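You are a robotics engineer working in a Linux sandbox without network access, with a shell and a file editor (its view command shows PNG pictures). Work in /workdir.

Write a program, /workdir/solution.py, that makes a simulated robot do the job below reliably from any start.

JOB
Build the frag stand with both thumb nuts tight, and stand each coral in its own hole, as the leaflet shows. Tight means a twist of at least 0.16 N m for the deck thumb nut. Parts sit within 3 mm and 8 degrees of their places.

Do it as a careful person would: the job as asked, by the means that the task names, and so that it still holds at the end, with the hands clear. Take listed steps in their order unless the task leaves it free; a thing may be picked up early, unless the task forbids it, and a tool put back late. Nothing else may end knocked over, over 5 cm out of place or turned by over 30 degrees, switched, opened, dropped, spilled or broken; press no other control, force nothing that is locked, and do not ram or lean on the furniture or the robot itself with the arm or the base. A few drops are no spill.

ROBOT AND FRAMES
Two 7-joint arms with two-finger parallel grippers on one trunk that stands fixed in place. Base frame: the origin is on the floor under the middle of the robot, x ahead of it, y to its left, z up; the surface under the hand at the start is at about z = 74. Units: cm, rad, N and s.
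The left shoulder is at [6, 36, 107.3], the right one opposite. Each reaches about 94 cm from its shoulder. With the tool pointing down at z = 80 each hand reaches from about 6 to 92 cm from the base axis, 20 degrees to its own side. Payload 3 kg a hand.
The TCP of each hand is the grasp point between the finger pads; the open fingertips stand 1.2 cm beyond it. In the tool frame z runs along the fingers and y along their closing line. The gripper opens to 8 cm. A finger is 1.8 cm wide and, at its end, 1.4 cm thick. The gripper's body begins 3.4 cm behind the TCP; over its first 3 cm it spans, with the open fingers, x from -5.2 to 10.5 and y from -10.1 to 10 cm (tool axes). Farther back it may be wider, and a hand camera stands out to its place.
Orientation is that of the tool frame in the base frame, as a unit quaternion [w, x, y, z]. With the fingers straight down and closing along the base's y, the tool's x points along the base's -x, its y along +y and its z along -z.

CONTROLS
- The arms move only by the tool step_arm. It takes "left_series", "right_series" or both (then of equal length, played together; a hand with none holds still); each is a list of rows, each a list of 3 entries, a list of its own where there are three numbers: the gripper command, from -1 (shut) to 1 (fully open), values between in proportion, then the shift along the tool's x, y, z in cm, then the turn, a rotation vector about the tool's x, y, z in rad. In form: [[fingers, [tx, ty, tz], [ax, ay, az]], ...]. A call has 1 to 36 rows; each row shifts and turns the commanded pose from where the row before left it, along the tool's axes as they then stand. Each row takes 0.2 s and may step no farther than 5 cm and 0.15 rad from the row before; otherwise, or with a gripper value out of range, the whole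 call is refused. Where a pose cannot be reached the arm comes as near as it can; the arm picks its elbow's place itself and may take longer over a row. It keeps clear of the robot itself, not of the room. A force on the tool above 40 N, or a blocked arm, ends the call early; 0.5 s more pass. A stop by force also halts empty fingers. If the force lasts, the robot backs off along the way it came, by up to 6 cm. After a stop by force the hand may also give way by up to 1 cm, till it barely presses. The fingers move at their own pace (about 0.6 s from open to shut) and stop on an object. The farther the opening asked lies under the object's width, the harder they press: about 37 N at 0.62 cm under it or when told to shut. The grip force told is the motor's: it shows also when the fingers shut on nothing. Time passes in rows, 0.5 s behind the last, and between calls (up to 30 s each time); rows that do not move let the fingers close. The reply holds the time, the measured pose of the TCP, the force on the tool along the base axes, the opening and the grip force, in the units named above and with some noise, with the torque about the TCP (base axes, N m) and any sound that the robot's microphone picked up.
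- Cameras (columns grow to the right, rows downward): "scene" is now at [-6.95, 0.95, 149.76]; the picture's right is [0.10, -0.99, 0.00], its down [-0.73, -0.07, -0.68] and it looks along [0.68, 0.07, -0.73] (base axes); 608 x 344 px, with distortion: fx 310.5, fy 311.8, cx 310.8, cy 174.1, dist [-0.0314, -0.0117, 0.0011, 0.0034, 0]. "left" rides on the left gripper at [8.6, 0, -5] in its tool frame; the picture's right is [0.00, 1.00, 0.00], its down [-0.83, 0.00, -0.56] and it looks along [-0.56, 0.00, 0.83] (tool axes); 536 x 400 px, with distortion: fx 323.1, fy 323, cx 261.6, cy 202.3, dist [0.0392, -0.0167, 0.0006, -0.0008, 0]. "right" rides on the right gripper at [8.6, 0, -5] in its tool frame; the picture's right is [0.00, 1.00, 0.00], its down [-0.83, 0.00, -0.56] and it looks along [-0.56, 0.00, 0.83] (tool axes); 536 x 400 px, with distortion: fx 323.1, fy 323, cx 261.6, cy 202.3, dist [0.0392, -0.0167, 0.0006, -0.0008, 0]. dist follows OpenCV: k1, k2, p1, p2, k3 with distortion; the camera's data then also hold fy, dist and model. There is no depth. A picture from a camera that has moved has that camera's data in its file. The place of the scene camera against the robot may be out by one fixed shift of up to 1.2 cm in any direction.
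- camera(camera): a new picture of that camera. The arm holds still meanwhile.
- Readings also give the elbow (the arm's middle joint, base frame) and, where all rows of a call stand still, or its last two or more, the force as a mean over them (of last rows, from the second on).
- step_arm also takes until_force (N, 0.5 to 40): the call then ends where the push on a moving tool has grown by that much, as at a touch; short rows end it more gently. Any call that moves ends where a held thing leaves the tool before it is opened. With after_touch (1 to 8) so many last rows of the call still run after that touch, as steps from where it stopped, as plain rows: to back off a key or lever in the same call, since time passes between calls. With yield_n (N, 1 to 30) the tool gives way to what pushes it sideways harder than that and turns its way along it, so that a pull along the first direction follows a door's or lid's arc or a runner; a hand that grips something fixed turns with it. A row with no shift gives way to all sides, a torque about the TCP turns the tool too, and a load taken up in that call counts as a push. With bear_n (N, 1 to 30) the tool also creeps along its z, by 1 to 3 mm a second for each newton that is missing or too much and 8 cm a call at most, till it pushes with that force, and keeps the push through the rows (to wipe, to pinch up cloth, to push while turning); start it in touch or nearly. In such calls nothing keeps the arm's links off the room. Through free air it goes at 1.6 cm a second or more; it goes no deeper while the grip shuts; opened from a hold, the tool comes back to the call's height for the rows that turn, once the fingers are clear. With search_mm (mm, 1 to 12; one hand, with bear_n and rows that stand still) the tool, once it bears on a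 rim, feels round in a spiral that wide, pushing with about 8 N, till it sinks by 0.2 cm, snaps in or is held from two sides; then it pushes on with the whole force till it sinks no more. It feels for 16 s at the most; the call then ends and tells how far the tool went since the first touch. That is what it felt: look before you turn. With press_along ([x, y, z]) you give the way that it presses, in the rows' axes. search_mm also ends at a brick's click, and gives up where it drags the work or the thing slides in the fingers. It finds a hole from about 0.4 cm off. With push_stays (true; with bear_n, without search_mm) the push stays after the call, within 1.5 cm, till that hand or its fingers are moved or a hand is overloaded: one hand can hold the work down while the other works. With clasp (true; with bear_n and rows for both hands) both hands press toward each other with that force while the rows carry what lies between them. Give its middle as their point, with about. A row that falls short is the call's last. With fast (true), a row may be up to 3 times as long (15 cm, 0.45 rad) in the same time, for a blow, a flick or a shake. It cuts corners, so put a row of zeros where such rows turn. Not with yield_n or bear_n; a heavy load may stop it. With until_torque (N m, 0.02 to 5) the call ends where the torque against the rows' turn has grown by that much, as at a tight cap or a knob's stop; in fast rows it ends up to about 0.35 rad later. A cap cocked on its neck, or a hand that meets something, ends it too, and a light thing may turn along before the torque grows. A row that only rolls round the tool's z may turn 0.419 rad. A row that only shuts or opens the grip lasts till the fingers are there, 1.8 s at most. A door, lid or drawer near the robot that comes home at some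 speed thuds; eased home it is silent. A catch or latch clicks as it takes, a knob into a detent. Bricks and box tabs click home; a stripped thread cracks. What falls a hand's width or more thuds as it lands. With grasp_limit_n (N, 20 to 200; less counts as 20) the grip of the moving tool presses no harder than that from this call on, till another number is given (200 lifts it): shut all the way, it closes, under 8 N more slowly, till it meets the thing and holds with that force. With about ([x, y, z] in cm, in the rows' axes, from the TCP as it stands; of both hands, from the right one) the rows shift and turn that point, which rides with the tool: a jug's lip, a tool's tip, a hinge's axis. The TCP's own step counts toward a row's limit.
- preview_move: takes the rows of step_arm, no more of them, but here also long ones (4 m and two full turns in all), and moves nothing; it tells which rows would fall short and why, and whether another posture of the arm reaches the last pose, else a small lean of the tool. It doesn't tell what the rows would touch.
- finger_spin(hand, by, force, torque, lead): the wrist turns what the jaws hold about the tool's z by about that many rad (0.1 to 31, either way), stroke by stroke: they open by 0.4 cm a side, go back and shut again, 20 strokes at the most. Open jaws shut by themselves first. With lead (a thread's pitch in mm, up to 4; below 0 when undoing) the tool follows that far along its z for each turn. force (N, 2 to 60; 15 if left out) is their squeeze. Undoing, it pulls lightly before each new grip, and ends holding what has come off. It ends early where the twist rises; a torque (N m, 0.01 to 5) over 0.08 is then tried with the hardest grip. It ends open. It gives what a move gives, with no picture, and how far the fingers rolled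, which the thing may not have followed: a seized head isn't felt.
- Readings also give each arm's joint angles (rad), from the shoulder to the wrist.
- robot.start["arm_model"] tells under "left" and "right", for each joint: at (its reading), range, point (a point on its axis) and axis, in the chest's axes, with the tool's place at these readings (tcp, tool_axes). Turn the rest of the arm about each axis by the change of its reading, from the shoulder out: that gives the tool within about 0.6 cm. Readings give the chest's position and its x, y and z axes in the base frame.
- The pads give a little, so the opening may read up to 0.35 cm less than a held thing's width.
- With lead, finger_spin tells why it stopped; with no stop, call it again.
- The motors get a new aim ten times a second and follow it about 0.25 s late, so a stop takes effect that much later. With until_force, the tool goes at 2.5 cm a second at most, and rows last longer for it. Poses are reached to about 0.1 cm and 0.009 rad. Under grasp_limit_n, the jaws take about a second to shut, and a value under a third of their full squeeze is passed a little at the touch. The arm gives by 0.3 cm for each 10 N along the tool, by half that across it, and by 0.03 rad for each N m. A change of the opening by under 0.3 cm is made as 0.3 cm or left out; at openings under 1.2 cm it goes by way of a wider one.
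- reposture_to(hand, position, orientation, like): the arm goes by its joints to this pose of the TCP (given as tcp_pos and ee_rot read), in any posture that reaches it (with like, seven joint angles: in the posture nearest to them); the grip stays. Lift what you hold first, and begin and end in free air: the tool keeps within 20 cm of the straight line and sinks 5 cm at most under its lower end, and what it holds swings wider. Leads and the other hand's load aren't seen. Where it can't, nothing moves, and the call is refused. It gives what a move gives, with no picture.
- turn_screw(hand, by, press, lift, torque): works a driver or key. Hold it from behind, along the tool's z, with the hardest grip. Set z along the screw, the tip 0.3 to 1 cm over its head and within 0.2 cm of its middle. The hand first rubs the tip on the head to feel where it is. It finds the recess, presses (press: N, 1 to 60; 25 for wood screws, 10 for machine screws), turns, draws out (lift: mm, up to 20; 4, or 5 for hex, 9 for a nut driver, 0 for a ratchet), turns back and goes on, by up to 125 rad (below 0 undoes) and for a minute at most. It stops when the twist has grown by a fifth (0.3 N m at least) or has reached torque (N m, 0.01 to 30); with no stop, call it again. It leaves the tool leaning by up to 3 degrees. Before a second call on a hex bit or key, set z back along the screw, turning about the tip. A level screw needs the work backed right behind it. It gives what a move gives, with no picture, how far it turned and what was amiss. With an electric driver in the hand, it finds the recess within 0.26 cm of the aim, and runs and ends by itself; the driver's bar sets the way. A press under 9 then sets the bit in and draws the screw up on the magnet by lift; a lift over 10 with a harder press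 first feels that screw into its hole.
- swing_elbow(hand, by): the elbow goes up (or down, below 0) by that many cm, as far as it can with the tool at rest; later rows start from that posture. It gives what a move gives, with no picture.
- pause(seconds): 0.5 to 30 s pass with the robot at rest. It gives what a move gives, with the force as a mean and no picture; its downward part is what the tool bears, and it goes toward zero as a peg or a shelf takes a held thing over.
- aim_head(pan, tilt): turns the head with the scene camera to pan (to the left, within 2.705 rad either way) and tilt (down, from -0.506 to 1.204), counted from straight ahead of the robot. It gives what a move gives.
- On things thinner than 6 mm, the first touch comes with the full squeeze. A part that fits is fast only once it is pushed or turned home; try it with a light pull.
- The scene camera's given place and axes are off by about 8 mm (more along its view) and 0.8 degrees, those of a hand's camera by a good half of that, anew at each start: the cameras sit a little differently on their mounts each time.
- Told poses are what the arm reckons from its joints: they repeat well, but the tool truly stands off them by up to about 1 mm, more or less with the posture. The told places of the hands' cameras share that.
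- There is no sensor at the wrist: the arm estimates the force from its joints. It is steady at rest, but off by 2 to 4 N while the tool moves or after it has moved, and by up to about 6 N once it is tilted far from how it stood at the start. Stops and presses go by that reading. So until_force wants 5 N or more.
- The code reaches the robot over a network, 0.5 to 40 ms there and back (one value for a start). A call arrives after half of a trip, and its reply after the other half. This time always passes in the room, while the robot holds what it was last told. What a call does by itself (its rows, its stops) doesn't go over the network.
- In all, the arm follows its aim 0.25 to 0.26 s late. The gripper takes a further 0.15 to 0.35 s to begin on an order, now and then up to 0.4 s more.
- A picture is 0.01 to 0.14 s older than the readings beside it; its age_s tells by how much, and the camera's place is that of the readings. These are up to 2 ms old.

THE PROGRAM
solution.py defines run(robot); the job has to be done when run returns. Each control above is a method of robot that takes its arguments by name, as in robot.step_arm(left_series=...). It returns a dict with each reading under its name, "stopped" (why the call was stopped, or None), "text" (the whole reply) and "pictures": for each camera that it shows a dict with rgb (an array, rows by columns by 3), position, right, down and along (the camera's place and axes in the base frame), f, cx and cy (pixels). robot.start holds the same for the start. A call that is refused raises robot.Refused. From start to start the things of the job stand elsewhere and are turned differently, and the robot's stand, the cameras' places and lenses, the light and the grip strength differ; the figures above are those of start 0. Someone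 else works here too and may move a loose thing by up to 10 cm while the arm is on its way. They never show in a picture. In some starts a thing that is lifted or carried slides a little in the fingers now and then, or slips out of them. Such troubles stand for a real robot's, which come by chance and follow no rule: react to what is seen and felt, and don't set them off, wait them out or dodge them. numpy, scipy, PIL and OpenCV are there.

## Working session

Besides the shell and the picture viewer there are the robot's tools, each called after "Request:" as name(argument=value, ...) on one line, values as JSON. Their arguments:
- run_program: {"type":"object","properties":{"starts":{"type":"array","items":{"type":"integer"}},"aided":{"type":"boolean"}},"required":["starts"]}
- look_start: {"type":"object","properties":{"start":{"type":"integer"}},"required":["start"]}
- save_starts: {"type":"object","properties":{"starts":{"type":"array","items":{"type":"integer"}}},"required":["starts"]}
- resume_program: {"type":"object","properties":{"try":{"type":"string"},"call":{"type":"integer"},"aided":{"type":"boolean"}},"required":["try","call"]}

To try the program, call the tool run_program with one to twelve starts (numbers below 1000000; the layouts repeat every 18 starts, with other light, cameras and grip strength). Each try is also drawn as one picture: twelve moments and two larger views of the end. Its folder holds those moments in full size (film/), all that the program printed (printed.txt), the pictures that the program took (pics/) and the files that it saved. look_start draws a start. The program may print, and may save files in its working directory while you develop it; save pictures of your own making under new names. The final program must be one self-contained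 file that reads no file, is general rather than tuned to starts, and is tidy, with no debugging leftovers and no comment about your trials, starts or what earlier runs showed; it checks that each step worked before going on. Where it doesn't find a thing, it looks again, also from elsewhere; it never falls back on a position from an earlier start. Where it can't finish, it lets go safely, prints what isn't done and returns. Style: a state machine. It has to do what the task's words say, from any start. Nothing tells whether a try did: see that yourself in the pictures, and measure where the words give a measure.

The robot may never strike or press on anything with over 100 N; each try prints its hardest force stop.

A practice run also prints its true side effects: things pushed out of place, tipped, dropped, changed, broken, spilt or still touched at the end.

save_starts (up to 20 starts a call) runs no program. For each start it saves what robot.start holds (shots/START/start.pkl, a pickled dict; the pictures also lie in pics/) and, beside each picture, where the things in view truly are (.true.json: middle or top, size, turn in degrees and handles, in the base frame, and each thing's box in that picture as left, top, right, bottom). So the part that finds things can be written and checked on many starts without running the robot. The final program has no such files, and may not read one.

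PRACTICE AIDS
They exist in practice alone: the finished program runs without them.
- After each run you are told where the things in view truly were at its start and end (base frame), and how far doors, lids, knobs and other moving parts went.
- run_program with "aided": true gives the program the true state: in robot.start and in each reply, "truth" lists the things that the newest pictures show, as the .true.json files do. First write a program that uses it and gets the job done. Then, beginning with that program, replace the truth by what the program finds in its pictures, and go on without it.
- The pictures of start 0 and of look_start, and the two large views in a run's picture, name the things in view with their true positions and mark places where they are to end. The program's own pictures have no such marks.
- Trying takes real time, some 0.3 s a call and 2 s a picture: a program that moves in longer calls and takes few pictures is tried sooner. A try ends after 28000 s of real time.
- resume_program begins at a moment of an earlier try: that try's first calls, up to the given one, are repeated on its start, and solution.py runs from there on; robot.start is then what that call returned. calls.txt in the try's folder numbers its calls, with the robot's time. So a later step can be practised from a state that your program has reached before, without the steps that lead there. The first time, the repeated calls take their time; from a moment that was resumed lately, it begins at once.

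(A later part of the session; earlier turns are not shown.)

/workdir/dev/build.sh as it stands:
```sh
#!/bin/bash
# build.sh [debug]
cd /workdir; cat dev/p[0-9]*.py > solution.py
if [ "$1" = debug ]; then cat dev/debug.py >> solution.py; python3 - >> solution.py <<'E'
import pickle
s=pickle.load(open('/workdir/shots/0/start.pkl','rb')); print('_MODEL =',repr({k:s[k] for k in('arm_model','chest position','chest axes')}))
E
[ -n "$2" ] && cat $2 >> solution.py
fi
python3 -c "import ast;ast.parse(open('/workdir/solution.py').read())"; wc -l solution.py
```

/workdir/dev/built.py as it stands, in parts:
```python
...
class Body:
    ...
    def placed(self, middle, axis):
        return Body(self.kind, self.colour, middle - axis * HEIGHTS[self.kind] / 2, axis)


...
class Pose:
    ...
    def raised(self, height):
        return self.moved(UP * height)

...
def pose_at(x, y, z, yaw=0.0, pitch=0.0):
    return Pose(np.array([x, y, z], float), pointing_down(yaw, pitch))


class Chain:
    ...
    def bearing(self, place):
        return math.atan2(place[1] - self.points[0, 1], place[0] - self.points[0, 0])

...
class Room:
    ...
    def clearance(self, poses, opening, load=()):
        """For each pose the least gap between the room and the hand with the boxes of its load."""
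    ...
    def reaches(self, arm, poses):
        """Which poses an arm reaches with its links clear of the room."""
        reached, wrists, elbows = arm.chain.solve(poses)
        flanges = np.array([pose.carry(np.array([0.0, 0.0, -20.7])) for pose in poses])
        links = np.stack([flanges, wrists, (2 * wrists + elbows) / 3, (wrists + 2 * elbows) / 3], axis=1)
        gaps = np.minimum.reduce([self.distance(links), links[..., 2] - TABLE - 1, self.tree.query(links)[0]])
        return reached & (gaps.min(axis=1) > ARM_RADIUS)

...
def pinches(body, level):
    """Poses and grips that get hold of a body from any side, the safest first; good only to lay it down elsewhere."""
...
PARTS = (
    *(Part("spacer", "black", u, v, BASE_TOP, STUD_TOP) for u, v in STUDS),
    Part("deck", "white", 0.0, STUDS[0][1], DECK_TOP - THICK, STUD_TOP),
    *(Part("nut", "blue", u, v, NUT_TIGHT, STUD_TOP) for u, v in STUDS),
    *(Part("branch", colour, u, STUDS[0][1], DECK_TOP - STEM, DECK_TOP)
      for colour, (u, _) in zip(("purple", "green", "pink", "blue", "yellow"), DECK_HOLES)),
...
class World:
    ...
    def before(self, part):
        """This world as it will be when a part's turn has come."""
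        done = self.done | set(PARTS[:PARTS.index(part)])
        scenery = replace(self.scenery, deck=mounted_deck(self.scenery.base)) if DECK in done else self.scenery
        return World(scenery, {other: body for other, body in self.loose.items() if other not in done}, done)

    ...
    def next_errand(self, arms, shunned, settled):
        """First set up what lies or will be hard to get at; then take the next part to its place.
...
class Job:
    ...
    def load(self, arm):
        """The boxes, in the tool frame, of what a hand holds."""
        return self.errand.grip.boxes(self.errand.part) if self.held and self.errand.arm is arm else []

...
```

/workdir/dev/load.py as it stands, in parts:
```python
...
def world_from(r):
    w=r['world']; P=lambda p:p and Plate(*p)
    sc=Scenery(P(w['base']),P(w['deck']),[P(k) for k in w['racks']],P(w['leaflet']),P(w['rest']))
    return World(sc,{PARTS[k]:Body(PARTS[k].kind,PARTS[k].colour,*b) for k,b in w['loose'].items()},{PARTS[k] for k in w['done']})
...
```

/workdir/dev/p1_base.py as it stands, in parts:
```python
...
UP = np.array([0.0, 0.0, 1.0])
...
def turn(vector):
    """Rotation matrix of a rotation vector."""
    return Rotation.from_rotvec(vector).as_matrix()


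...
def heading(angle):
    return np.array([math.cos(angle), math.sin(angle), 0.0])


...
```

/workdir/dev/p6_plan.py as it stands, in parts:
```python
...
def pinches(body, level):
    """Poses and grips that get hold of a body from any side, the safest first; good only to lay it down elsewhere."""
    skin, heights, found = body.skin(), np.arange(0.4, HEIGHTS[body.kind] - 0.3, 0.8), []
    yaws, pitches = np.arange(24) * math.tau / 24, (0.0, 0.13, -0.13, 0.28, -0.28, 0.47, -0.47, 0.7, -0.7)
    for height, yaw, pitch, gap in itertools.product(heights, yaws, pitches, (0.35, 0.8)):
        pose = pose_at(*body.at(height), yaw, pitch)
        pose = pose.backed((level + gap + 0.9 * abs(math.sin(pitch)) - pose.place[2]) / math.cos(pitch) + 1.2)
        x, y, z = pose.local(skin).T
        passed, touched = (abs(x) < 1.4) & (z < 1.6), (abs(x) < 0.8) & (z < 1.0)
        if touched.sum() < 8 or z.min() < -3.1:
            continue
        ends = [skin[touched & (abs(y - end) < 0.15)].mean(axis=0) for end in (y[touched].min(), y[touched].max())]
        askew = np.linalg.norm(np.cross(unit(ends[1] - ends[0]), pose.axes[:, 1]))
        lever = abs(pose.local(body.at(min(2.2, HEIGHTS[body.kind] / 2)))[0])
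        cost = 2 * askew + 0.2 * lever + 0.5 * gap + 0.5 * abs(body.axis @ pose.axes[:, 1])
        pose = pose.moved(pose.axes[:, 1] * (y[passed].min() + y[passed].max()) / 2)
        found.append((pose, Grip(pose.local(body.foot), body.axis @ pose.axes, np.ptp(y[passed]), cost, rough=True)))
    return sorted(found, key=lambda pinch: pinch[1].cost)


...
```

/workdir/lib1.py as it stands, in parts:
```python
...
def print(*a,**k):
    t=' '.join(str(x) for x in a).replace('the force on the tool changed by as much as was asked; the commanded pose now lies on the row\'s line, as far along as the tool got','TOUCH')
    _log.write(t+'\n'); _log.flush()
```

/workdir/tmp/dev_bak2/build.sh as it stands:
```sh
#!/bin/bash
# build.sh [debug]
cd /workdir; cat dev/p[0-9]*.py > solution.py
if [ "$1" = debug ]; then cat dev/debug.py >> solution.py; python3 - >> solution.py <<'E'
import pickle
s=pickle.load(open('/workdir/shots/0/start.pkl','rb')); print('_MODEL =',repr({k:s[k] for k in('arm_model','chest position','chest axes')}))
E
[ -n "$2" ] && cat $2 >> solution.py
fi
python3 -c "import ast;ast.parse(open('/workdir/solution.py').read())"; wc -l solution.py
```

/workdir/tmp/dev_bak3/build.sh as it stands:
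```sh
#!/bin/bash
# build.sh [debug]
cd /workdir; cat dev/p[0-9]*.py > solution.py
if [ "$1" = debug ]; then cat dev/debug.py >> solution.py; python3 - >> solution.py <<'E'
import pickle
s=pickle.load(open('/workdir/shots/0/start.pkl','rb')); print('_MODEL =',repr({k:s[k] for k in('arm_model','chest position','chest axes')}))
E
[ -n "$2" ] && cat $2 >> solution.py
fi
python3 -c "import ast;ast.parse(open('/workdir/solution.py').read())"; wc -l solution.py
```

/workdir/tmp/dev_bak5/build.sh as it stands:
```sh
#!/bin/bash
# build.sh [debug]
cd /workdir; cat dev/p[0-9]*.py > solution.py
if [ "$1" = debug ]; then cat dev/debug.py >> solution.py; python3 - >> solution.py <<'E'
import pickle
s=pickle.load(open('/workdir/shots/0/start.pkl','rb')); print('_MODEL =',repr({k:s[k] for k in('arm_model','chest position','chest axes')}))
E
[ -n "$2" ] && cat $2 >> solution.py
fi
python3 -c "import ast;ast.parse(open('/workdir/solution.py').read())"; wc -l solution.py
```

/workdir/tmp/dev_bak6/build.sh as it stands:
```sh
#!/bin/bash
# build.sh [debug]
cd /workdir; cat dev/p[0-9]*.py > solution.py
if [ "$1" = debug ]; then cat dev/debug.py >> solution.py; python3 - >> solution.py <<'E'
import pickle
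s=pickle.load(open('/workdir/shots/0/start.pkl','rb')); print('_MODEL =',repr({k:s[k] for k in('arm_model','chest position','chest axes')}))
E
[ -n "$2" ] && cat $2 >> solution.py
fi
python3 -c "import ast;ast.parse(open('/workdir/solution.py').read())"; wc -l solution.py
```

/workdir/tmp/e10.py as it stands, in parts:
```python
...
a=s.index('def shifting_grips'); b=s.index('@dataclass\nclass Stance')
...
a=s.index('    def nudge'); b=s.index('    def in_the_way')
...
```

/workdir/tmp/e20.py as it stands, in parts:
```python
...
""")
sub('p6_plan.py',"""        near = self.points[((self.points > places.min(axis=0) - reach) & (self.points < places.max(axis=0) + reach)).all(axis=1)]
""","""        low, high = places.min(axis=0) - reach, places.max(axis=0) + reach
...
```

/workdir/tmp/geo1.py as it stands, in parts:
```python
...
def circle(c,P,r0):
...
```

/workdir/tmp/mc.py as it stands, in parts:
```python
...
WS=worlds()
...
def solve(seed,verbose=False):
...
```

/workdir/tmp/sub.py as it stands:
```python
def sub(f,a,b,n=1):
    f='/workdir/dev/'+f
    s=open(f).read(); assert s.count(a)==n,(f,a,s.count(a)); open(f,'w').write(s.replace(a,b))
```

View /workdir/tmp/a.png

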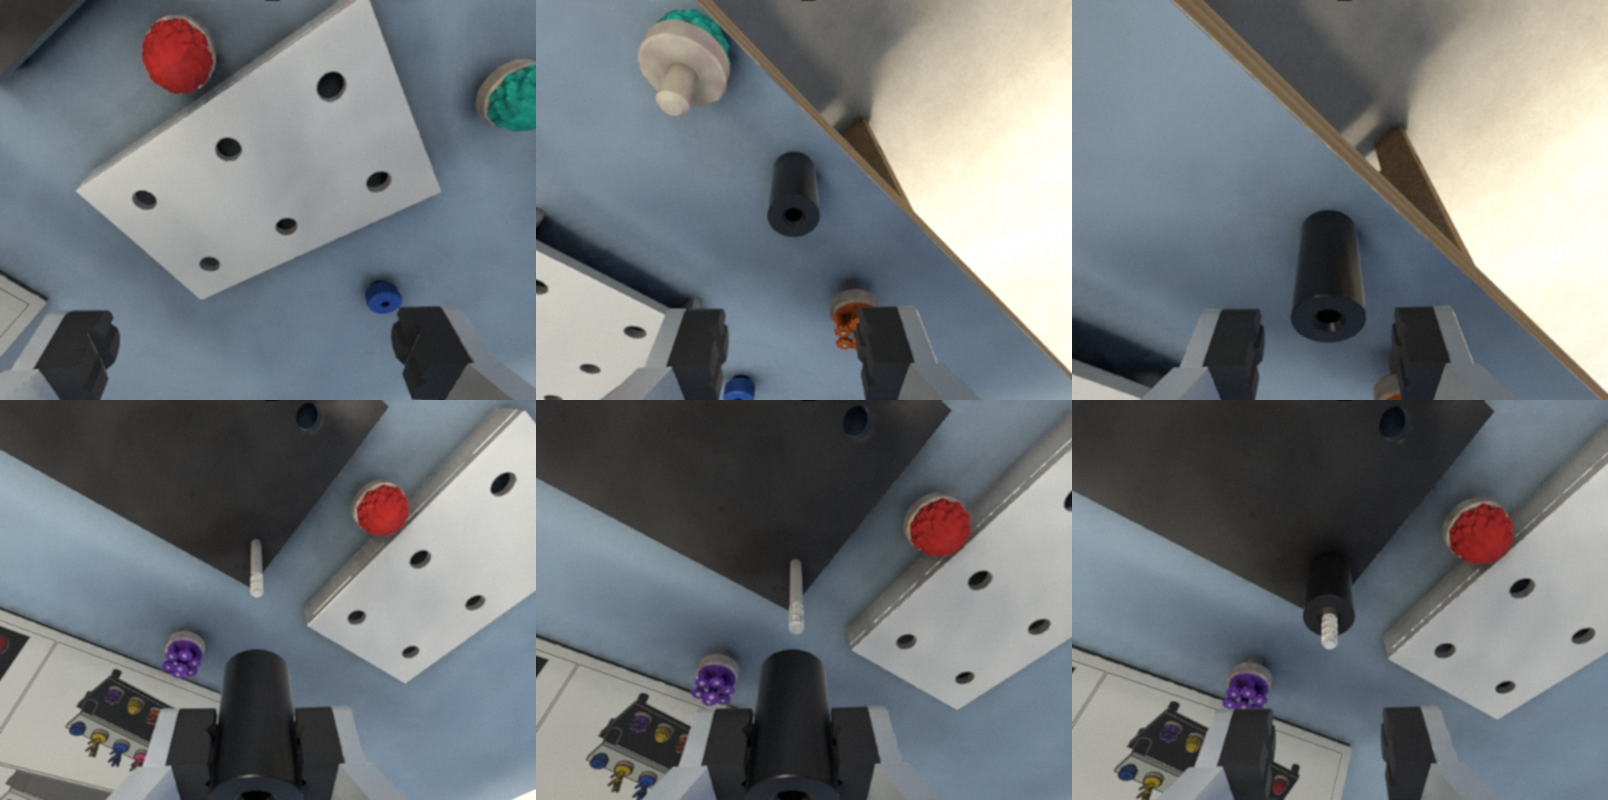

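```bash
cd /workdir; cat tmp/mc.py; cat dev/load.py; python3 - <<'E'
import cv2,glob,numpy as np,json
fs=sorted(glob.glob('runs/038_start207/pics/*.png'))
out=[]
for f in fs[-110:]:
    j=json.load(open(f[:-3]+'json'))
    p=np.array([94.2,-14.3,75.5])-j['position']; z=p@j['along']
    u,v=p@j['right']/z*j['f']+j['cx'],p@j['down']/z*j['f']+j['cy']
    if z>0 and 0<u<536 and 0<v<400: out.append((f,int(u),int(v),round(np.linalg.norm(p))))
print([(f.split('/')[-1],u,v,d) for f,u,v,d in out])
ims=[]
for f,u,v,d in out[:6]:
    i=cv2.imread(f); cv2.circle(i,(u,v),30,(0,0,255),1); ims.append(i)
cv2.imwrite('tmp/a.png',np.vstack([np.hstack(ims[:3]),np.hstack(ims[3:6])]))
E
```

```text
from t73 import *
import os
def worlds():
    if os.path.exists('/workdir/tmp/mcworlds.pkl'): return pickle.load(open('/workdir/tmp/mcworlds.pkl','rb'))
    out={}
    for d in sorted(glob.glob('/workdir/runs/0[23]*/views.pkl'))[::-1]:
        run=d.split('/')[-2]; L=int(run.split('start')[1])%18
        if L in out: continue
        with open(d,'rb') as f:
            try:
                while True:
                    r=pickle.load(f)
                    if r['state']=='approach': break
            except EOFError: continue
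        if len(r['world']['loose'])==15 and 'rest' in r['world']: out[L]=dict(world=r['world'])
    pickle.dump(out,open('/workdir/tmp/mcworlds.pkl','wb')); return out
WS=worlds()
def free(W,p,b):
    s=b.skin(); s=b.middle+(s-b.middle)*.97; s[:,2]=np.maximum(s[:,2],74.3)
    if W.scenery.gaps(s).min()<(0 if b.tilt else .15): return False
    return all(np.linalg.norm(o.middle-b.middle)>9 or spatial.distance.cdist(o.skin(),s).min()>.4 and o.gap(b.spine())>1.5 for o in W.bodies(p))
def slide(W,p,b,d):
    n=int(np.linalg.norm(d)/.2)+1
    for _ in range(n):
        c=b.placed(b.middle+d/n,b.axis)
        if not free(W,p,c): break
        b=c
    return b
def case(seed):
    rng=np.random.default_rng(seed)
    while True:
        L=rng.choice(sorted(WS)); W=world_from(WS[L]); p=PARTS[rng.choice([0,1]+list(range(5,16)))]
        W=W.before(p); W.loose={k:b for k,b in W.loose.items() if b.tilt==0 or k is p}; b=W.loose[p]
        tilt,z={'spacer':(90,75.08),'branch':(rng.uniform(99,110),75.35),'dome':(109,75.5),'polyp':(rng.uniform(92,98),75.45)}[p.kind]
        if seed>=1000: tilt,z=0,74+HEIGHTS[p.kind]/2
        b=b.placed(np.array([*(b.middle[:2]+rng.normal(0,1,2)),z]),turn(heading(rng.uniform(0,7))*math.radians(tilt))@UP)
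        if not free(W,p,b): continue
        b=slide(W,p,b,heading(rng.uniform(0,math.tau))*rng.uniform(0,9)); W.loose[p]=b
        return L,W,p
def solve(seed,verbose=False):
    L,W,p=case(seed); steps=[]; t0=time.time(); m0=W.loose[p].middle
    for _ in range(6):
        e=W.next_errand(arms,collections.defaultdict(list),set(W.loose)-{p})
        if not e: steps.append('STUCK'); break
        if e.part is not p: steps.append('other'); del W.loose[e.part]
        else: steps.append(("meet" if e.meeting else "direct" if e.seat else "shift %.1f"%e.grip.cost)+' %.1f'%e.cost); break
    else: steps.append('LOOP')
    return seed,L,str(p),m0.round(1).tolist(),steps,round(time.time()-t0)
if __name__=='__main__':
    seeds=range(*map(int,sys.argv[1].split(':'))) if ':' in sys.argv[1] else map(int,sys.argv[1:])
    for s in seeds: print(*solve(s),flush=True)
import sys,glob,pickle,types,time,numpy as np,cv2
np.set_printoptions(precision=2,suppress=True,linewidth=170)
src=''.join(open(f).read() for f in sorted(glob.glob('/workdir/dev/p[0-9]*.py')))
import os
open(f'/workdir/dev/built{os.getpid()}.tmp','w').write(src); os.replace(f'/workdir/dev/built{os.getpid()}.tmp','/workdir/dev/built.py'); sys.dont_write_bytecode=True
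sys.path.insert(0,'/workdir/dev')
import built as S
from built import *
def q2R(q): return Rotation.from_quat([q[1],q[2],q[3],q[0]]).as_matrix()
FILES={int(f.split('start')[1].split('/')[0]):f for f in sorted(glob.glob('/workdir/runs/01[16]_*/data.pkl'))}
STARTS=[s for s in FILES if s>=54]+[48,49,50,51,53]
def survey(s,tags=('s',)):
    d=pickle.load(open(FILES[s],'rb'))
    mounts={h:np.zeros(6) for h in HANDS}; views=[]; truth={}
    for x in d:
        for t in x['truth']:
            k=t['name']
            if k in('deck spacer','deck thumb nut'):
                L=truth.setdefault(k,[])
                if not any(np.linalg.norm(np.subtract(o['centre'],t['centre']))<1 for o in L): L.append(t)
            else: truth[k]=t
        h=x['cam']
        if h=='scene' or (tags and x['tag'] not in tags): continue
        r=x['readings']
        v=View(x['pic'],h,mounts[h],np.array(r[h+'_tcp_pos']),q2R(r[h+'_ee_rot']),r[h+'_width']); v.tag=x['tag']
        v.correct(18); v.balance([],np.ones(3,np.float32)/255); views.append(v)
    return views,truth
def bgr(rgb): return np.clip(rgb[...,::-1]*255,0,255).astype(np.uint8).copy()
def sheet(ims,cols,out='/workdir/tmp/a.png',scale=1):
    H=max(i.shape[0] for i in ims); W=max(i.shape[1] for i in ims)
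    ims=[cv2.copyMakeBorder(i if i.ndim==3 else cv2.cvtColor(i,8),0,H-i.shape[0],0,W-i.shape[1],0) for i in ims]
    while len(ims)%cols: ims.append(np.zeros_like(ims[0]))
    im=np.vstack([np.hstack(ims[i:i+cols]) for i in range(0,len(ims),cols)])
    if scale!=1: im=cv2.resize(im,None,fx=scale,fy=scale,interpolation=cv2.INTER_AREA if scale<1 else cv2.INTER_CUBIC)
    cv2.imwrite(out,im)
def scene_of(s,tags=('s',)):
    views,truth=survey(s,tags)
    import os; c=f'/workdir/tmp/scene{s}.pkl'
    if os.path.exists(c):
        sc,m=pickle.load(open(c,'rb'))
        for v in views: v.mount[:]=m[v.hand]; v.correct()
    else:
        sv=[v for v in views if v.tag=='s']
        deck,racks=find_white_plates(sv,True); sc=Scenery(find_base(sv),deck,racks,None); sc.leaflet=find_leaflet(sv,sc.solids())
        pickle.dump((sc,{v.hand:v.mount for v in views}),open(c,'wb'))
    for v in views: v.correct(); v.balance(sc.solids(),v.gain)
    return views,truth,sc
KINDS={'red':['dome'],'orange':['polyp'],'yellow':['branch','dome'],'green':['branch','polyp'],'teal':['dome'],'blue':['branch','nut','nut'],'purple':['branch','polyp'],'pink':['branch'],'black':['spacer','spacer']}
def true_of(truth,colour,kind):
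    return truth['deck spacer'] if kind=='spacer' else truth['deck thumb nut'] if kind=='nut' else [truth[f'{colour} {kind} coral']]
def outline(v,b,im,k=1,off=(0,0),col=(0,0,255)):
    a1,a2=across(b.axis); R=ring(28)
    for z0,z1,r,*_ in SHAPES[b.kind]:
        P=np.concatenate([b.at(z)+r*(R[:,:1]*a1+R[:,1:2]*a2) for z in (z0,z1)])
        q=((v.project(P)-off+.5)*k-.5)
        cv2.polylines(im,[cv2.convexHull(np.round(q).astype(np.int32))],True,col,1)
def crop(v,p,bodies=(),cm=4.5,size=200):
    r=int(cm*323/np.linalg.norm(v.place-p)); c=v.project(p).round().astype(int)
    im=cv2.copyMakeBorder(bgr(v.rgb),900,900,900,900,0)[c[1]+900-r:c[1]+900+r,c[0]+900-r:c[0]+900+r]
    if im.size==0: return np.zeros((size,size,3),np.uint8)
    im=cv2.resize(im,(size,size),interpolation=cv2.INTER_CUBIC)
    for b in bodies: outline(v,b,im,size/(2*r),c-r)
    return im
def records(run):
    d=glob.glob(f'/workdir/runs/{run}')[0]; out=[]
    with open(d+'/views.pkl','rb') as f:
        while True:
            try: out.append(pickle.load(f))
            except EOFError: return out
def view_of(r,mount=None):
    pic=dict(r['cam'],rgb=cv2.imdecode(r['png'],1))
    v=View(pic,r['hand'],r['mount'].copy() if mount is None else mount,r['tcp'],r['tool'],r['width']); v.gain=r['gain']; return v
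def world_from(r):
    w=r['world']; P=lambda p:p and Plate(*p)
    sc=Scenery(P(w['base']),P(w['deck']),[P(k) for k in w['racks']],P(w['leaflet']),P(w['rest']))
    return World(sc,{PARTS[k]:Body(PARTS[k].kind,PARTS[k].colour,*b) for k,b in w['loose'].items()},{PARTS[k] for k in w['done']})
def full_view(r):
    v=view_of(r); w=world_from(r); things=[b.skin() for b in w.bodies()]
    if r['held'] and r['arm']==r['hand']:
        p=PARTS[r['part']]; g=Grip(*r['grip']); P=Pose(r['tcp'],r['tool'])
        things.append(P.carry(box_corners(*g.boxes(p)[0])) if p is DECK else g.body(p,P).skin())
    v.clear=v.free&~v.cover(things,4); return v,w
def tru(r,name,near=None):
    T=[t for t in (r['truth'] or []) if t['name']==name]
    return min(T,key=lambda t:0 if near is None else np.linalg.norm(near-t['centre'])) if T else None
import itertools
def surveys(run):
    R=records(run); out=[]
    for k,G in itertools.groupby(enumerate(R),lambda x:x[1]['state']):
        G=list(G)
        if k=='survey':
            G=G[:20 if G[0][0]==0 else 16]; nxt=R[min(G[-1][0]+1,len(R)-1)]
            mounts={h:next((r['mount'] for r in R[::-1] if r['hand']==h)).copy() for h in HANDS}
            truth={}
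            for _,r in G:
                for t in r['truth'] or []:
                    L=truth.setdefault(t['name'],[])
                    if not any(np.linalg.norm(np.subtract(o['centre'],t['centre']))<1 for o in L): L.append(t)
            out.append((G[0][0],[view_of(r,mounts[r['hand']]) for _,r in G],world_from(G[0][1]) if G[0][1]['world'] else None,truth))
    return out
[('009_left.png', 393, 399, 68), ('010_right.png', 9, 281, 55), ('013_right.png', 156, 279, 45), ('016_right.png', 503, 246, 61), ('022_left.png', 131, 375, 55), ('043_right.png', 500, 351, 38), ('047_right.png', 23, 347, 38), ('051_right.png', 155, 296, 27), ('058_right.png', 78, 321, 28), ('061_right.png', 49, 396, 26), ('129_left.png', 196, 373, 44), ('131_left.png', 194, 397, 43), ('155_left.png', 506, 391, 50), ('164_left.png', 501, 386, 50), ('320_right.png', 136, 368, 44), ('387_left.png', 468, 390, 50), ('396_left.png', 467, 389, 51), ('399_left.png', 452, 363, 32), ('412_left.png', 484, 364, 47), ('414_left.png', 501, 394, 46), ('421_left.png', 482, 361, 47), ('560_right.png', 247, 229, 17), ('563_right.png', 243, 222, 12), ('584_right.png', 10, 281, 55), ('587_right.png', 155, 275, 46), ('590_right.png', 504, 246, 61), ('595_left.png', 131, 375, 54)]
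```

View /workdir/tmp/a.png

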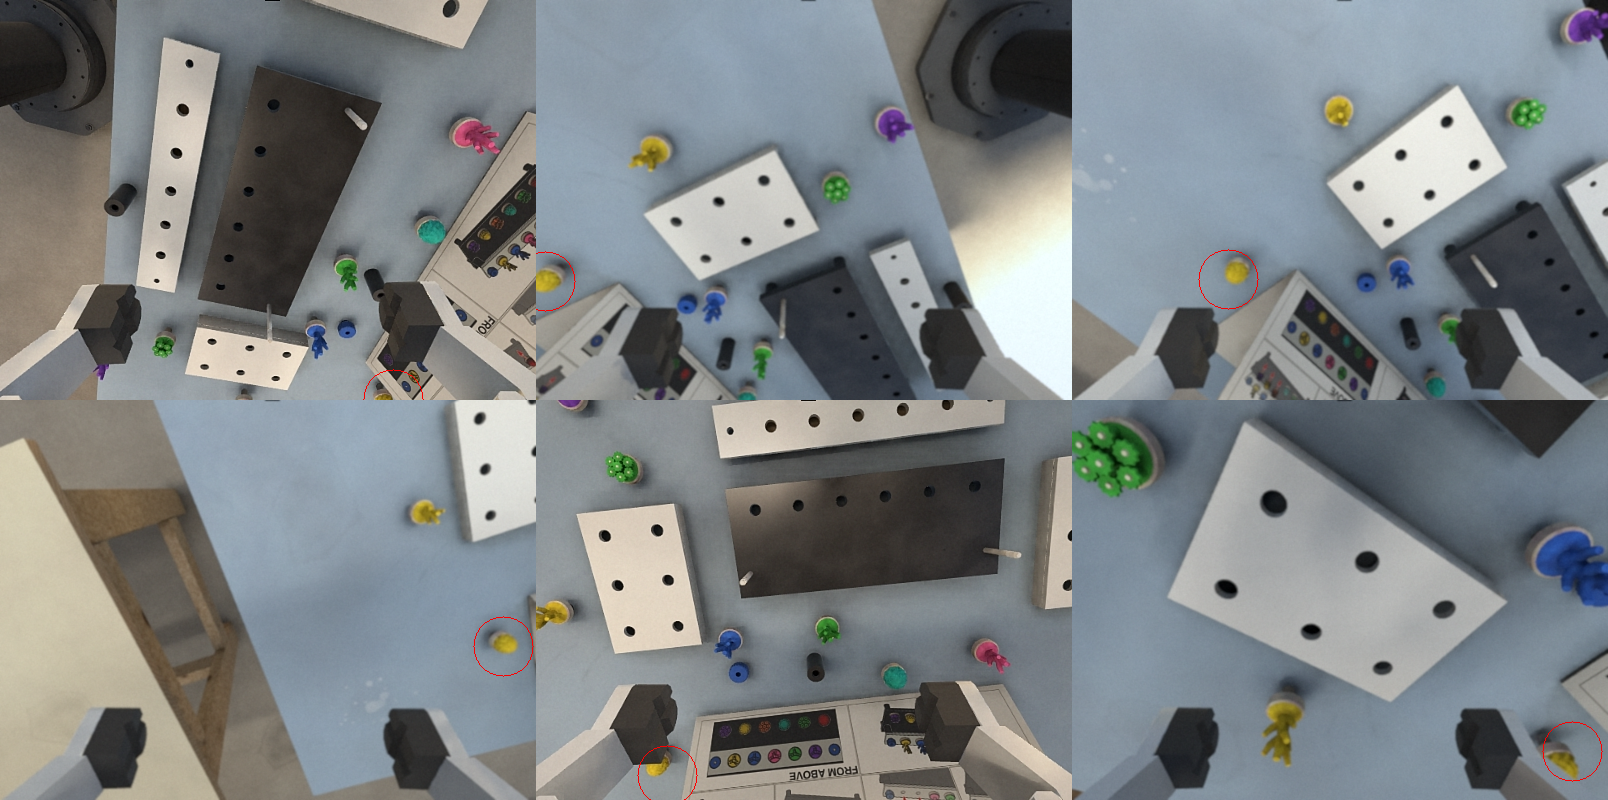

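```bash
cd /workdir; cat tmp/t73.py | head -20; cat > tmp/t80.py <<'E'
from mc import *
W=world_from(WS[9]); p=PARTS[14]; W=W.before(p); print(W.scenery.leaflet, W.loose[p].foot)
for yaw in np.arange(0,360,45):
    b=W.loose[p]=W.loose[p].placed(np.array([94.2,-14.3,75.5]),turn(heading(math.radians(yaw))*math.radians(109))@UP)
    room=W.room(p); P=pinches(b,74.0); poses=[x for x,_ in P]
    r=arms[1].chain.solve(poses)[0]; r2=room.reaches(arms[1],poses); r3=room.reaches(arms[1],[x.raised(7) for x in poses]); c=np.array([room.clearance([x],g.width+.36)[0] for x,g in P])
    e=W.next_errand(arms,collections.defaultdict(list),set(W.loose)-{p})
    print(yaw,b.axis,len(P),'ik',r.sum(),'links',r2.sum(),'raised',(r2&r3).sum(),'clear',(c>0).sum(),'ik&clear',(r&(c>0)).sum(),'all',(r2&r3&(c>0)).sum(), e and (str(e.part),e.meeting is not None,round(e.cost,1)))
E
cd tmp; python3 t80.py; python3 - <<'E'
import cv2,numpy as np
fs=['560_right','563_right','587_right']
cv2.imwrite('a.png',np.hstack([cv2.imread(f'../runs/038_start207/pics/{f}.png') for f in fs]))
E
```

```text
import sys; sys.path.insert(0,'/workdir/dev')
from load import *
import collections
start=pickle.load(open('/workdir/shots/0/start.pkl','rb'))
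rob=types.SimpleNamespace(start=dict(start,stopped=None)); arms=[Arm(rob,h) for h in HANDS]
if __name__=='__main__':
  R=records(sys.argv[1]); W=world_from(R[-1]); p=W.waiting()[0]; b=W.loose[p]; print(b,W.way_out(b))
  for G in (offering_grips(p.kind),shifting_grips(p.kind)):
    O=W.offers(arms,p,G); print(len(G),[(o.arm.hand,o.grip.lean,round(o.cost,1)) for o in O])
    room=W.room(p)
    for g in G:
        closings = ring(36)[:, :2] @ frame(b.axis, UP).T[1:]
        poses=[q for q in (g.pose(b,c) for c in closings) if q.axes[2,2]<-.45]
        if not poses: continue
        gaps=room.clearance(poses,g.width+.9); k=gaps.argmax(); gu=np.min([room.clearance([q.raised(z) for q in poses],g.width+.9) for z in (0,1,2.5,5)],axis=0)
        print(g.lean,len(poses),'gap %.2f'%gaps[k],'up %.2f'%gu.max(),[ (room.reaches(a,poses)&(gu>0)).sum() for a in arms],poses[k].axes[:,2])
  t0=time.time(); e=W.nudge(arms,p); print(e and (e.pick.pose.place,e.push.place),time.time()-t0)
Plate(x=np.float64(84.39999999999979), y=np.float64(10.4000000000012), yaw=np.float64(-1.4660765716752369), top=101.0) [ 92.18 -15.15  74.  ]
0 [ 0.   -0.95 -0.33] 2160 ik 0 links 0 raised 0 clear 114 ik&clear 0 all 0 None
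45 [ 0.67 -0.67 -0.33] 2160 ik 0 links 0 raised 0 clear 107 ik&clear 0 all 0 None
90 [ 0.95 -0.   -0.33] 2160 ik 0 links 0 raised 0 clear 108 ik&clear 0 all 0 None
135 [ 0.67  0.67 -0.33] 2160 ik 0 links 0 raised 0 clear 130 ik&clear 0 all 0 None
180 [ 0.    0.95 -0.33] 2160 ik 0 links 0 raised 0 clear 131 ik&clear 0 all 0 None
225 [-0.67  0.67 -0.33] 2160 ik 0 links 0 raised 0 clear 122 ik&clear 0 all 0 None
270 [-0.95  0.   -0.33] 2160 ik 0 links 0 raised 0 clear 109 ik&clear 0 all 0 None
315 [-0.67 -0.67 -0.33] 2160 ik 0 links 0 raised 0 clear 109 ik&clear 0 all 0 None
```

View /workdir/tmp/a.png

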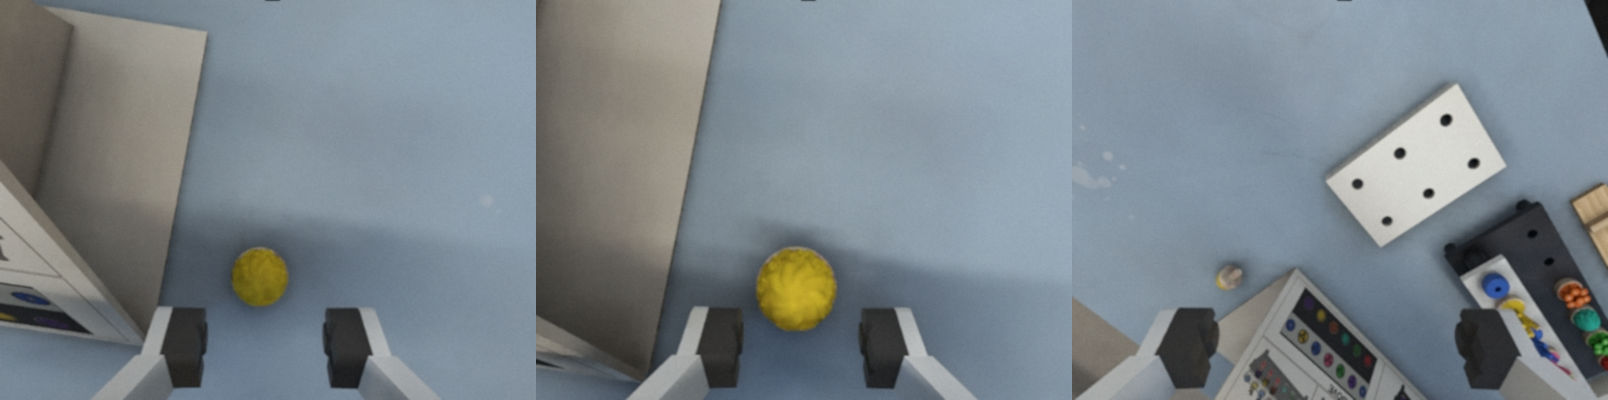

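```bash
cd /workdir; cat dev/x_reach.py | head -30; cd tmp; python3 - <<'E'
from sub import sub
sub('p6_plan.py',"""    yaws, pitches = np.arange(24) * math.tau / 24, (0.0, 0.13, -0.13, 0.28, -0.28, 0.47, -0.47, 0.7, -0.7)
""","""    yaws, pitches = np.arange(24) * math.tau / 24, (0.0, 0.13, -0.13, 0.28, -0.28, 0.47, -0.47, 0.7, -0.7, -0.92)
""")
E
python3 t80.py; python3 - <<'E'
from t73 import *
c=arms[1].chain; print(c.low,c.high)
for pitch in (0,-.3,-.5,-.7,-.92,-1.1):
    xs=np.arange(80,104,.5); b=c.bearing([94,-14]); r=c.solve([pose_at(x,-14.3,75.8,b,pitch) for x in xs])[0]; print(pitch,xs[r].max() if r.any() else None)
E
```

```text
def run(robot):
    job = Job(_Proxy(robot)); _D['job'] = job; rng = np.random.default_rng(int(robot.start['left_tcp_pos'][0] * 100))
    move_together(job.arms, [[PARKED[a.hand]] for a in job.arms])
    job.world = World(Scenery(Plate(64, 0, 1.57, 77), None, [], Plate(86, 0, -1.57, 101)), {}, set())
    for arm in job.arms:
        s = arm.chain.side; h = arm.hand
        goals = [pose_at(59, 31 * s, 94, -0.1 * s)]
        while len(goals) < 16:
            g = pose_at(rng.uniform(40, 70), s * rng.uniform(-25, 50), rng.uniform(90, 96), rng.uniform(-3.14, 3.14), rng.choice([0, 0, 0.3, -0.3, 0.6, -0.6]))
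            if arm.chain.solve([g])[0].all(): goals.append(g)
        for k, g in enumerate(goals):
            try: job.travel(arm, g); ok = 'ok'
            except Trouble as t: ok = str(t)[:60]
            print(h[0], g.place, 'roll %.2f' % arm.chain.roll_of(g), ok, np.array(arm.joints))
            if k % 5 == 4:
                arm.settle(robot.swing_elbow(hand=h, by=-4), False); print('  swung', np.array(arm.joints))
                job.park(arm); print('  parked', np.array(arm.joints)); arm.untwist(); print('  untwisted', np.array(arm.joints), arm.pose.place, arm.stopped)
Plate(x=np.float64(84.39999999999979), y=np.float64(10.4000000000012), yaw=np.float64(-1.4660765716752369), top=101.0) [ 92.18 -15.15  74.  ]
0 [ 0.   -0.95 -0.33] 2390 ik 0 links 0 raised 0 clear 169 ik&clear 0 all 0 None
45 [ 0.67 -0.67 -0.33] 2390 ik 0 links 0 raised 0 clear 171 ik&clear 0 all 0 None
90 [ 0.95 -0.   -0.33] 2390 ik 0 links 0 raised 0 clear 178 ik&clear 0 all 0 None
135 [ 0.67  0.67 -0.33] 2390 ik 0 links 0 raised 0 clear 199 ik&clear 0 all 0 None
180 [ 0.    0.95 -0.33] 2390 ik 0 links 0 raised 0 clear 198 ik&clear 0 all 0 None
225 [-0.67  0.67 -0.33] 2390 ik 1 links 0 raised 0 clear 192 ik&clear 1 all 0 None
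270 [-0.95  0.   -0.33] 2390 ik 0 links 0 raised 0 clear 174 ik&clear 0 all 0 None
315 [-0.67 -0.67 -0.33] 2390 ik 0 links 0 raised 0 clear 168 ik&clear 0 all 0 None
[-2.86 -1.73 -2.86  0.1  -2.86 -0.58 -3.65] [2.86 1.73 2.86 3.04 2.86 3.12 2.08]
0 82.0
-0.3 None
-0.5 None
-0.7 None
-0.92 None
-1.1 None
```

```bash
cd /workdir/tmp; python3 - <<'E'
from t73 import *
c=arms[1].chain
for off in (math.pi,math.pi-.3,math.pi+.3,0):
  o=[]
  for pitch in (0,-.3,-.5,-.7,-.92,-1.1):
    xs=np.arange(76,104,.25); b=c.bearing([94,-14]); r=c.solve([pose_at(x,-14.3,75.8,b+off,pitch if off else -pitch) for x in xs])[0]; o.append((pitch,float(xs[r].max()) if r.any() else None))
  print(round(off,2),o)
print(c.points)
E
grep -h PREVIEW ../runs/03*/log.txt | cut -c1-330 | head -12
```

```text
3.14 [(0, 82.25), (-0.3, 87.75), (-0.5, 90.0), (-0.7, 91.5), (-0.92, 91.5), (-1.1, 90.25)]
2.84 [(0, 82.25), (-0.3, 87.25), (-0.5, 89.75), (-0.7, 91.25), (-0.92, 91.75), (-1.1, None)]
3.44 [(0, None), (-0.3, None), (-0.5, 81.25), (-0.7, 86.25), (-0.92, 88.75), (-1.1, 87.5)]
0 [(0, 82.25), (-0.3, 87.75), (-0.5, 90.0), (-0.7, 91.5), (-0.92, 91.5), (-1.1, 90.25)]
[[  5.99 -35.99 107.3 ]
 [  5.99 -35.99 107.3 ]
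 [ 12.17 -32.58 138.1 ]
 [ 18.8  -28.03 136.27]
 [ 49.79  -6.68 125.02]
 [ 49.79  -6.68 125.02]
 [ 57.    -1.65 114.31]]
 961.1 c672    PREVIEW right hand would fall short: row 6 (row 6: joint 1, 6 at its end (1 is at the shoulder); short by 2.1 cm and 0.017 rad; another posture of the arm reaches the last pose)
 557.8 c365    PREVIEW right hand would fall short: row 2, 3, 4, 5, 6, 7, 8, 9, 10, 11, 12, 13, 15, 18 (row 2: joint 5, 6 at its end (1 is at the shoulder); short by 1.0 cm and 0.035 rad; another posture of the arm reaches the last pose)
 744.6 c524    PREVIEW left hand would fall short: row 18 (row 18: the arm is stretched; short by 0.6 cm and 0.0 rad; another posture of the arm reaches the last pose)
   0.0 c1    PREVIEW right hand would fall short: row 2, 3, 4, 5, 6, 7, 8, 9, 10, 11, 12, 13, 15, 17 (row 2: joint 5, 6 at its end (1 is at the shoulder); short by 1.0 cm and 0.035 rad; another posture of the arm reaches the last pose)
   0.0 c2    PREVIEW right hand would fall short: row 2 (row 2: joint 5, 6 at its end (1 is at the shoulder); short by 4.1 cm and 0.017 rad; another posture of the arm reaches the last pose)
   0.0 c3    PREVIEW right hand would fall short: row 1, 2 (row 1: joint 5, 6 at its end (1 is at the shoulder); short by 1.1 cm and 0.0 rad; another posture of the arm reaches the last pose)
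   0.0 c4    PREVIEW right hand would fall short: row 1, 2, 3, 4 (row 1: joint 5, 6 at its end (1 is at the shoulder); short by 1.2 cm and 0.0 rad; another posture of the arm reaches the last pose)
   0.0 c5    PREVIEW right hand would fall short: row 2, 3, 4, 5, 6, 7, 8, 9, 10, 11, 12, 13, 15, 17 (row 2: joint 5, 6 at its end (1 is at the shoulder); short by 1.0 cm and 0.035 rad; another posture of the arm reaches the last pose)
   0.0 c6    PREVIEW right hand would fall short: row 2 (row 2: joint 5, 6 at its end (1 is at the shoulder); short by 4.1 cm and 0.017 rad; another posture of the arm reaches the last pose)
   0.0 c7    PREVIEW right hand would fall short: row 1, 2 (row 1: joint 5, 6 at its end (1 is at the shoulder); short by 1.1 cm and 0.0 rad; another posture of the arm reaches the last pose)
   0.0 c8    PREVIEW right hand would fall short: row 1, 2, 3, 4 (row 1: joint 5, 6 at its end (1 is at the shoulder); short by 1.2 cm and 0.0 rad; another posture of the arm reaches the last pose)
   0.0 c9    PREVIEW right hand would fall short: row 2, 3, 4, 5, 6, 7, 8, 9, 10, 11, 12, 13, 15, 17 (row 2: joint 5, 6 at its end (1 is at the shoulder); short by 1.0 cm and 0.035 rad; another posture of the arm reaches the last pose)
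```

```bash
cd /workdir/tmp; python3 - <<'E'
from sub import sub
sub('p6_plan.py',"0.7, -0.7, -0.92)","0.7, -0.7)")
E
cd ..; dev/build.sh; cmp solution.py tmp/clean_v1.py && echo same; cat >> solution.py <<'E'


def run(robot):
    r = robot.pause(seconds=0.5)
    def show(r):
        T = robot.camera(camera="scene").get("truth") or []
        print(r["time_s"], r["left_tcp_pos"], r["left_force"], [(t["centre"], t["tilt"]) for t in T if "teal" in t["name"]])
    show(r)
    for k in range(10):
        w, x, y, z = r["left_ee_rot"]; R = Rotation.from_quat([x, y, z, w]).as_matrix()
        d = (np.array([47.2, 15.6, 84.1]) - r["left_tcp_pos"]) / max(1, 8 - k)
        r = robot.step_arm(left_series=[[0.0, (d @ R).tolist(), [0, 0, 0]]]); show(r)
E
```

```text
2486 solution.py
same
```

Request:
resume_program(try="038_start205", call=41, aided=true)

```text
start 205: the program ran to its end; ended at 83 s after 22 calls; force stops 0; side effects: fg teal dome on the floor; picture: runs/039_start205/film.png
truly, at the start (base frame, cm): frag stand base middle [66.4, -15.5, 78.3], turned -94.0 degrees; upper deck middle [50.6, -18.8, 76.2], turned -96.0 degrees; deck spacer middle [47.2, 15.6, 76.0], turned -48.0 degrees; deck spacer middle [58.4, -59.0, 76.0], turned -5.0 degrees; purple branch coral middle [49.5, -41.3, 77.3], turned 81.0 degrees; green branch coral middle [50.3, -55.4, 77.3], turned 50.0 degrees; pink branch coral middle [53.7, 2.0, 77.3], turned 112.0 degrees; blue branch coral middle [74.6, -31.0, 77.3], turned 79.0 degrees; yellow branch coral middle [54.3, -49.2, 77.3], turned -7.0 degrees; red dome coral middle [65.3, 3.3, 76.2], turned 2.0 degrees; green polyp coral middle [67.9, -51.6, 76.1], turned 74.0 degrees; teal dome coral middle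 [54.2, 14.2, 76.2], turned -130.0 degrees; orange polyp coral middle [51.5, 23.9, 76.1], turned -72.0 degrees; yellow dome coral middle [76.5, -47.5, 76.2], turned -54.0 degrees; purple polyp coral middle [81.6, -2.5, 76.1], turned 67.0 degrees; deck thumb nut middle [65.9, 25.0, 74.8], turned -37.0 degrees
truly, at the end (base frame, cm): frag stand base middle [66.4, -15.5, 78.3], turned -94.0 degrees; upper deck middle [50.6, -18.8, 76.2], turned -96.0 degrees; deck spacer middle [47.2, 15.6, 76.0], turned -48.0 degrees; deck spacer middle [58.4, -59.0, 76.0], turned -5.0 degrees; purple branch coral middle [49.5, -41.3, 77.3], turned 81.0 degrees; green branch coral middle [50.3, -55.4, 77.3], turned 50.0 degrees; pink branch coral middle [53.7, 2.0, 77.3], turned 112.0 degrees; blue branch coral middle [74.6, -31.0, 77.3], turned 79.0 degrees; yellow branch coral middle [54.3, -49.2, 77.3], turned -7.0 degrees; red dome coral middle [65.3, 3.3, 76.2], turned 2.0 degrees; green polyp coral middle [67.9, -51.6, 76.1], turned 74.0 degrees; teal dome coral middle [29.7, 15.9, 1.5], turned -73.0 degrees; yellow dome coral middle [76.5, -47.5, 76.2], turned -54.0 degrees; purple polyp coral middle [81.6, -2.5, 76.1], turned 67.0 degrees; deck thumb nut middle [65.9, 25.0, 74.8], turned -37.0 degrees; deck thumb nut middle [81.2, -36.4, 74.8], turned -73.0 degrees
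74.9 [65.95, 9.58, 86.99] [0.2, -0.1, 0.0] [([54.2, 14.2, 76.2], 0)]
76.1 [63.61, 10.34, 86.65] [-0.5, 0.7, -1.1] [([54.2, 14.2, 76.2], 0)]
76.9 [61.24, 11.08, 86.23] [0.7, 1.1, -1.2] [([54.2, 14.2, 76.2], 0)]
77.6 [58.94, 11.84, 85.92] [2.8, -0.4, -0.8] [([54.2, 14.2, 76.2], 0)]
78.3 [56.61, 12.6, 85.51] [3.1, -0.2, -0.1] [([54.2, 14.2, 76.2], 0)]
79.1 [54.26, 13.33, 85.26] [0.7, -0.5, 0.2] [([50.9, 12.3, 76.9], 119)]
79.8 [51.86, 14.08, 84.84] [0.7, -0.9, -0.2] [([37.9, 10.6, 43.3], 38)]
80.5 [49.51, 14.82, 84.47] [1.4, -0.3, 0.6] [([29.5, 16.1, 1.7], 100)]
81.3 [47.2, 15.66, 84.15] [-0.4, 0.6, -0.9] [([29.7, 15.9, 1.5], 109)]
82.0 [47.23, 15.57, 84.05] [-0.6, 0.4, -1.2] [([29.7, 15.9, 1.5], 109)]
82.8 [47.27, 15.66, 84.19] [-1.2, 0.3, -1.6] [([29.7, 15.9, 1.5], 109)]
```

```bash
cd /workdir; cat dev/x_chaos.py; cat dev/x_chaos.py > tmp/x1.py; echo "CHAOS = dict(coral=(0.4,3), spacer=(0.5,1), nut=(0.5,1)); CHAOS_END = 99" >> tmp/x1.py; dev/build.sh debug tmp/x1.py
```

```text
# ---- chaos: drop things on purpose
import random as _random
_C = dict(count=None, n=collections.Counter(), rng=None)
_getattr0 = _Proxy.__getattr__
def _getattr(s, name):
    f = _getattr0(s, name)
    if _C['rng'] is None: _C['rng'] = _random.Random(int(np.asarray(s._r.start['pictures']['left']['rgb']).sum()) if s._r.start.get('pictures') else 1)
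    if name != 'step_arm': return f
    def call(**kw):
        j = _D['job']
        if _C['count'] is None or not (j and j.held and _D['state'] in ('lift', 'carry')): return f(**kw)
        key = j.errand.arm.hand + '_series'
        if key not in kw: return f(**kw)
        rows = kw[key]
        if _D['state'] == 'carry' and _C['count'] >= len(rows): _C['count'] = _C['rng'].randrange(len(rows))
        if _C['count'] >= len(rows):
            _C['count'] -= len(rows); return f(**kw)
        k, _C['count'] = _C['count'], None
        o = min(1.0, (j.errand.arm.width + 1.0) / 4 - 1)
        _L('## CHAOS drop', j.errand.part, _D['state'], k, len(rows))
        f(**{key: rows[:k] + [[o, r[1], r[2]] for r in rows[k:k + 2]]})
        rep = f(**{key: [[-1.0, [0, 0, 0], [0, 0, 0]]]})
        if rep[j.errand.arm.hand + '_width'] < j.errand.arm.width - 0.4: rep['stopped'] = 'chaos: the held thing left the tool'
        else: rep['stopped'] = 'chaos: caught again'
        return rep
    return call
_Proxy.__getattr__ = _getattr
_lift1 = Job.lift
def lift(s):
    kind = s.errand.part.kind; kind = 'coral' if kind in CORALS else kind
    p, most = CHAOS.get(kind, (0, 0)); _C['count'] = None
    if s.errand.seat and s.errand.seat.final and _C['n'][kind] < most and _C['rng'].random() < p:
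        _C['n'][kind] += 1; _C['count'] = _C['rng'].randint(*CHAOS_ROWS)
    return _lift1(s)
Job.lift = lift
_choose1 = Job.choose
def choose(s):
    if len(s.world.done) >= CHAOS_END: return None
    return _choose1(s)
Job.choose = choose
2637 solution.py
```

```bash
cd /workdir; echo "CHAOS_ROWS = (4, 11)" >> tmp/x1.py; dev/build.sh debug tmp/x1.py
```

```text
2638 solution.py
```

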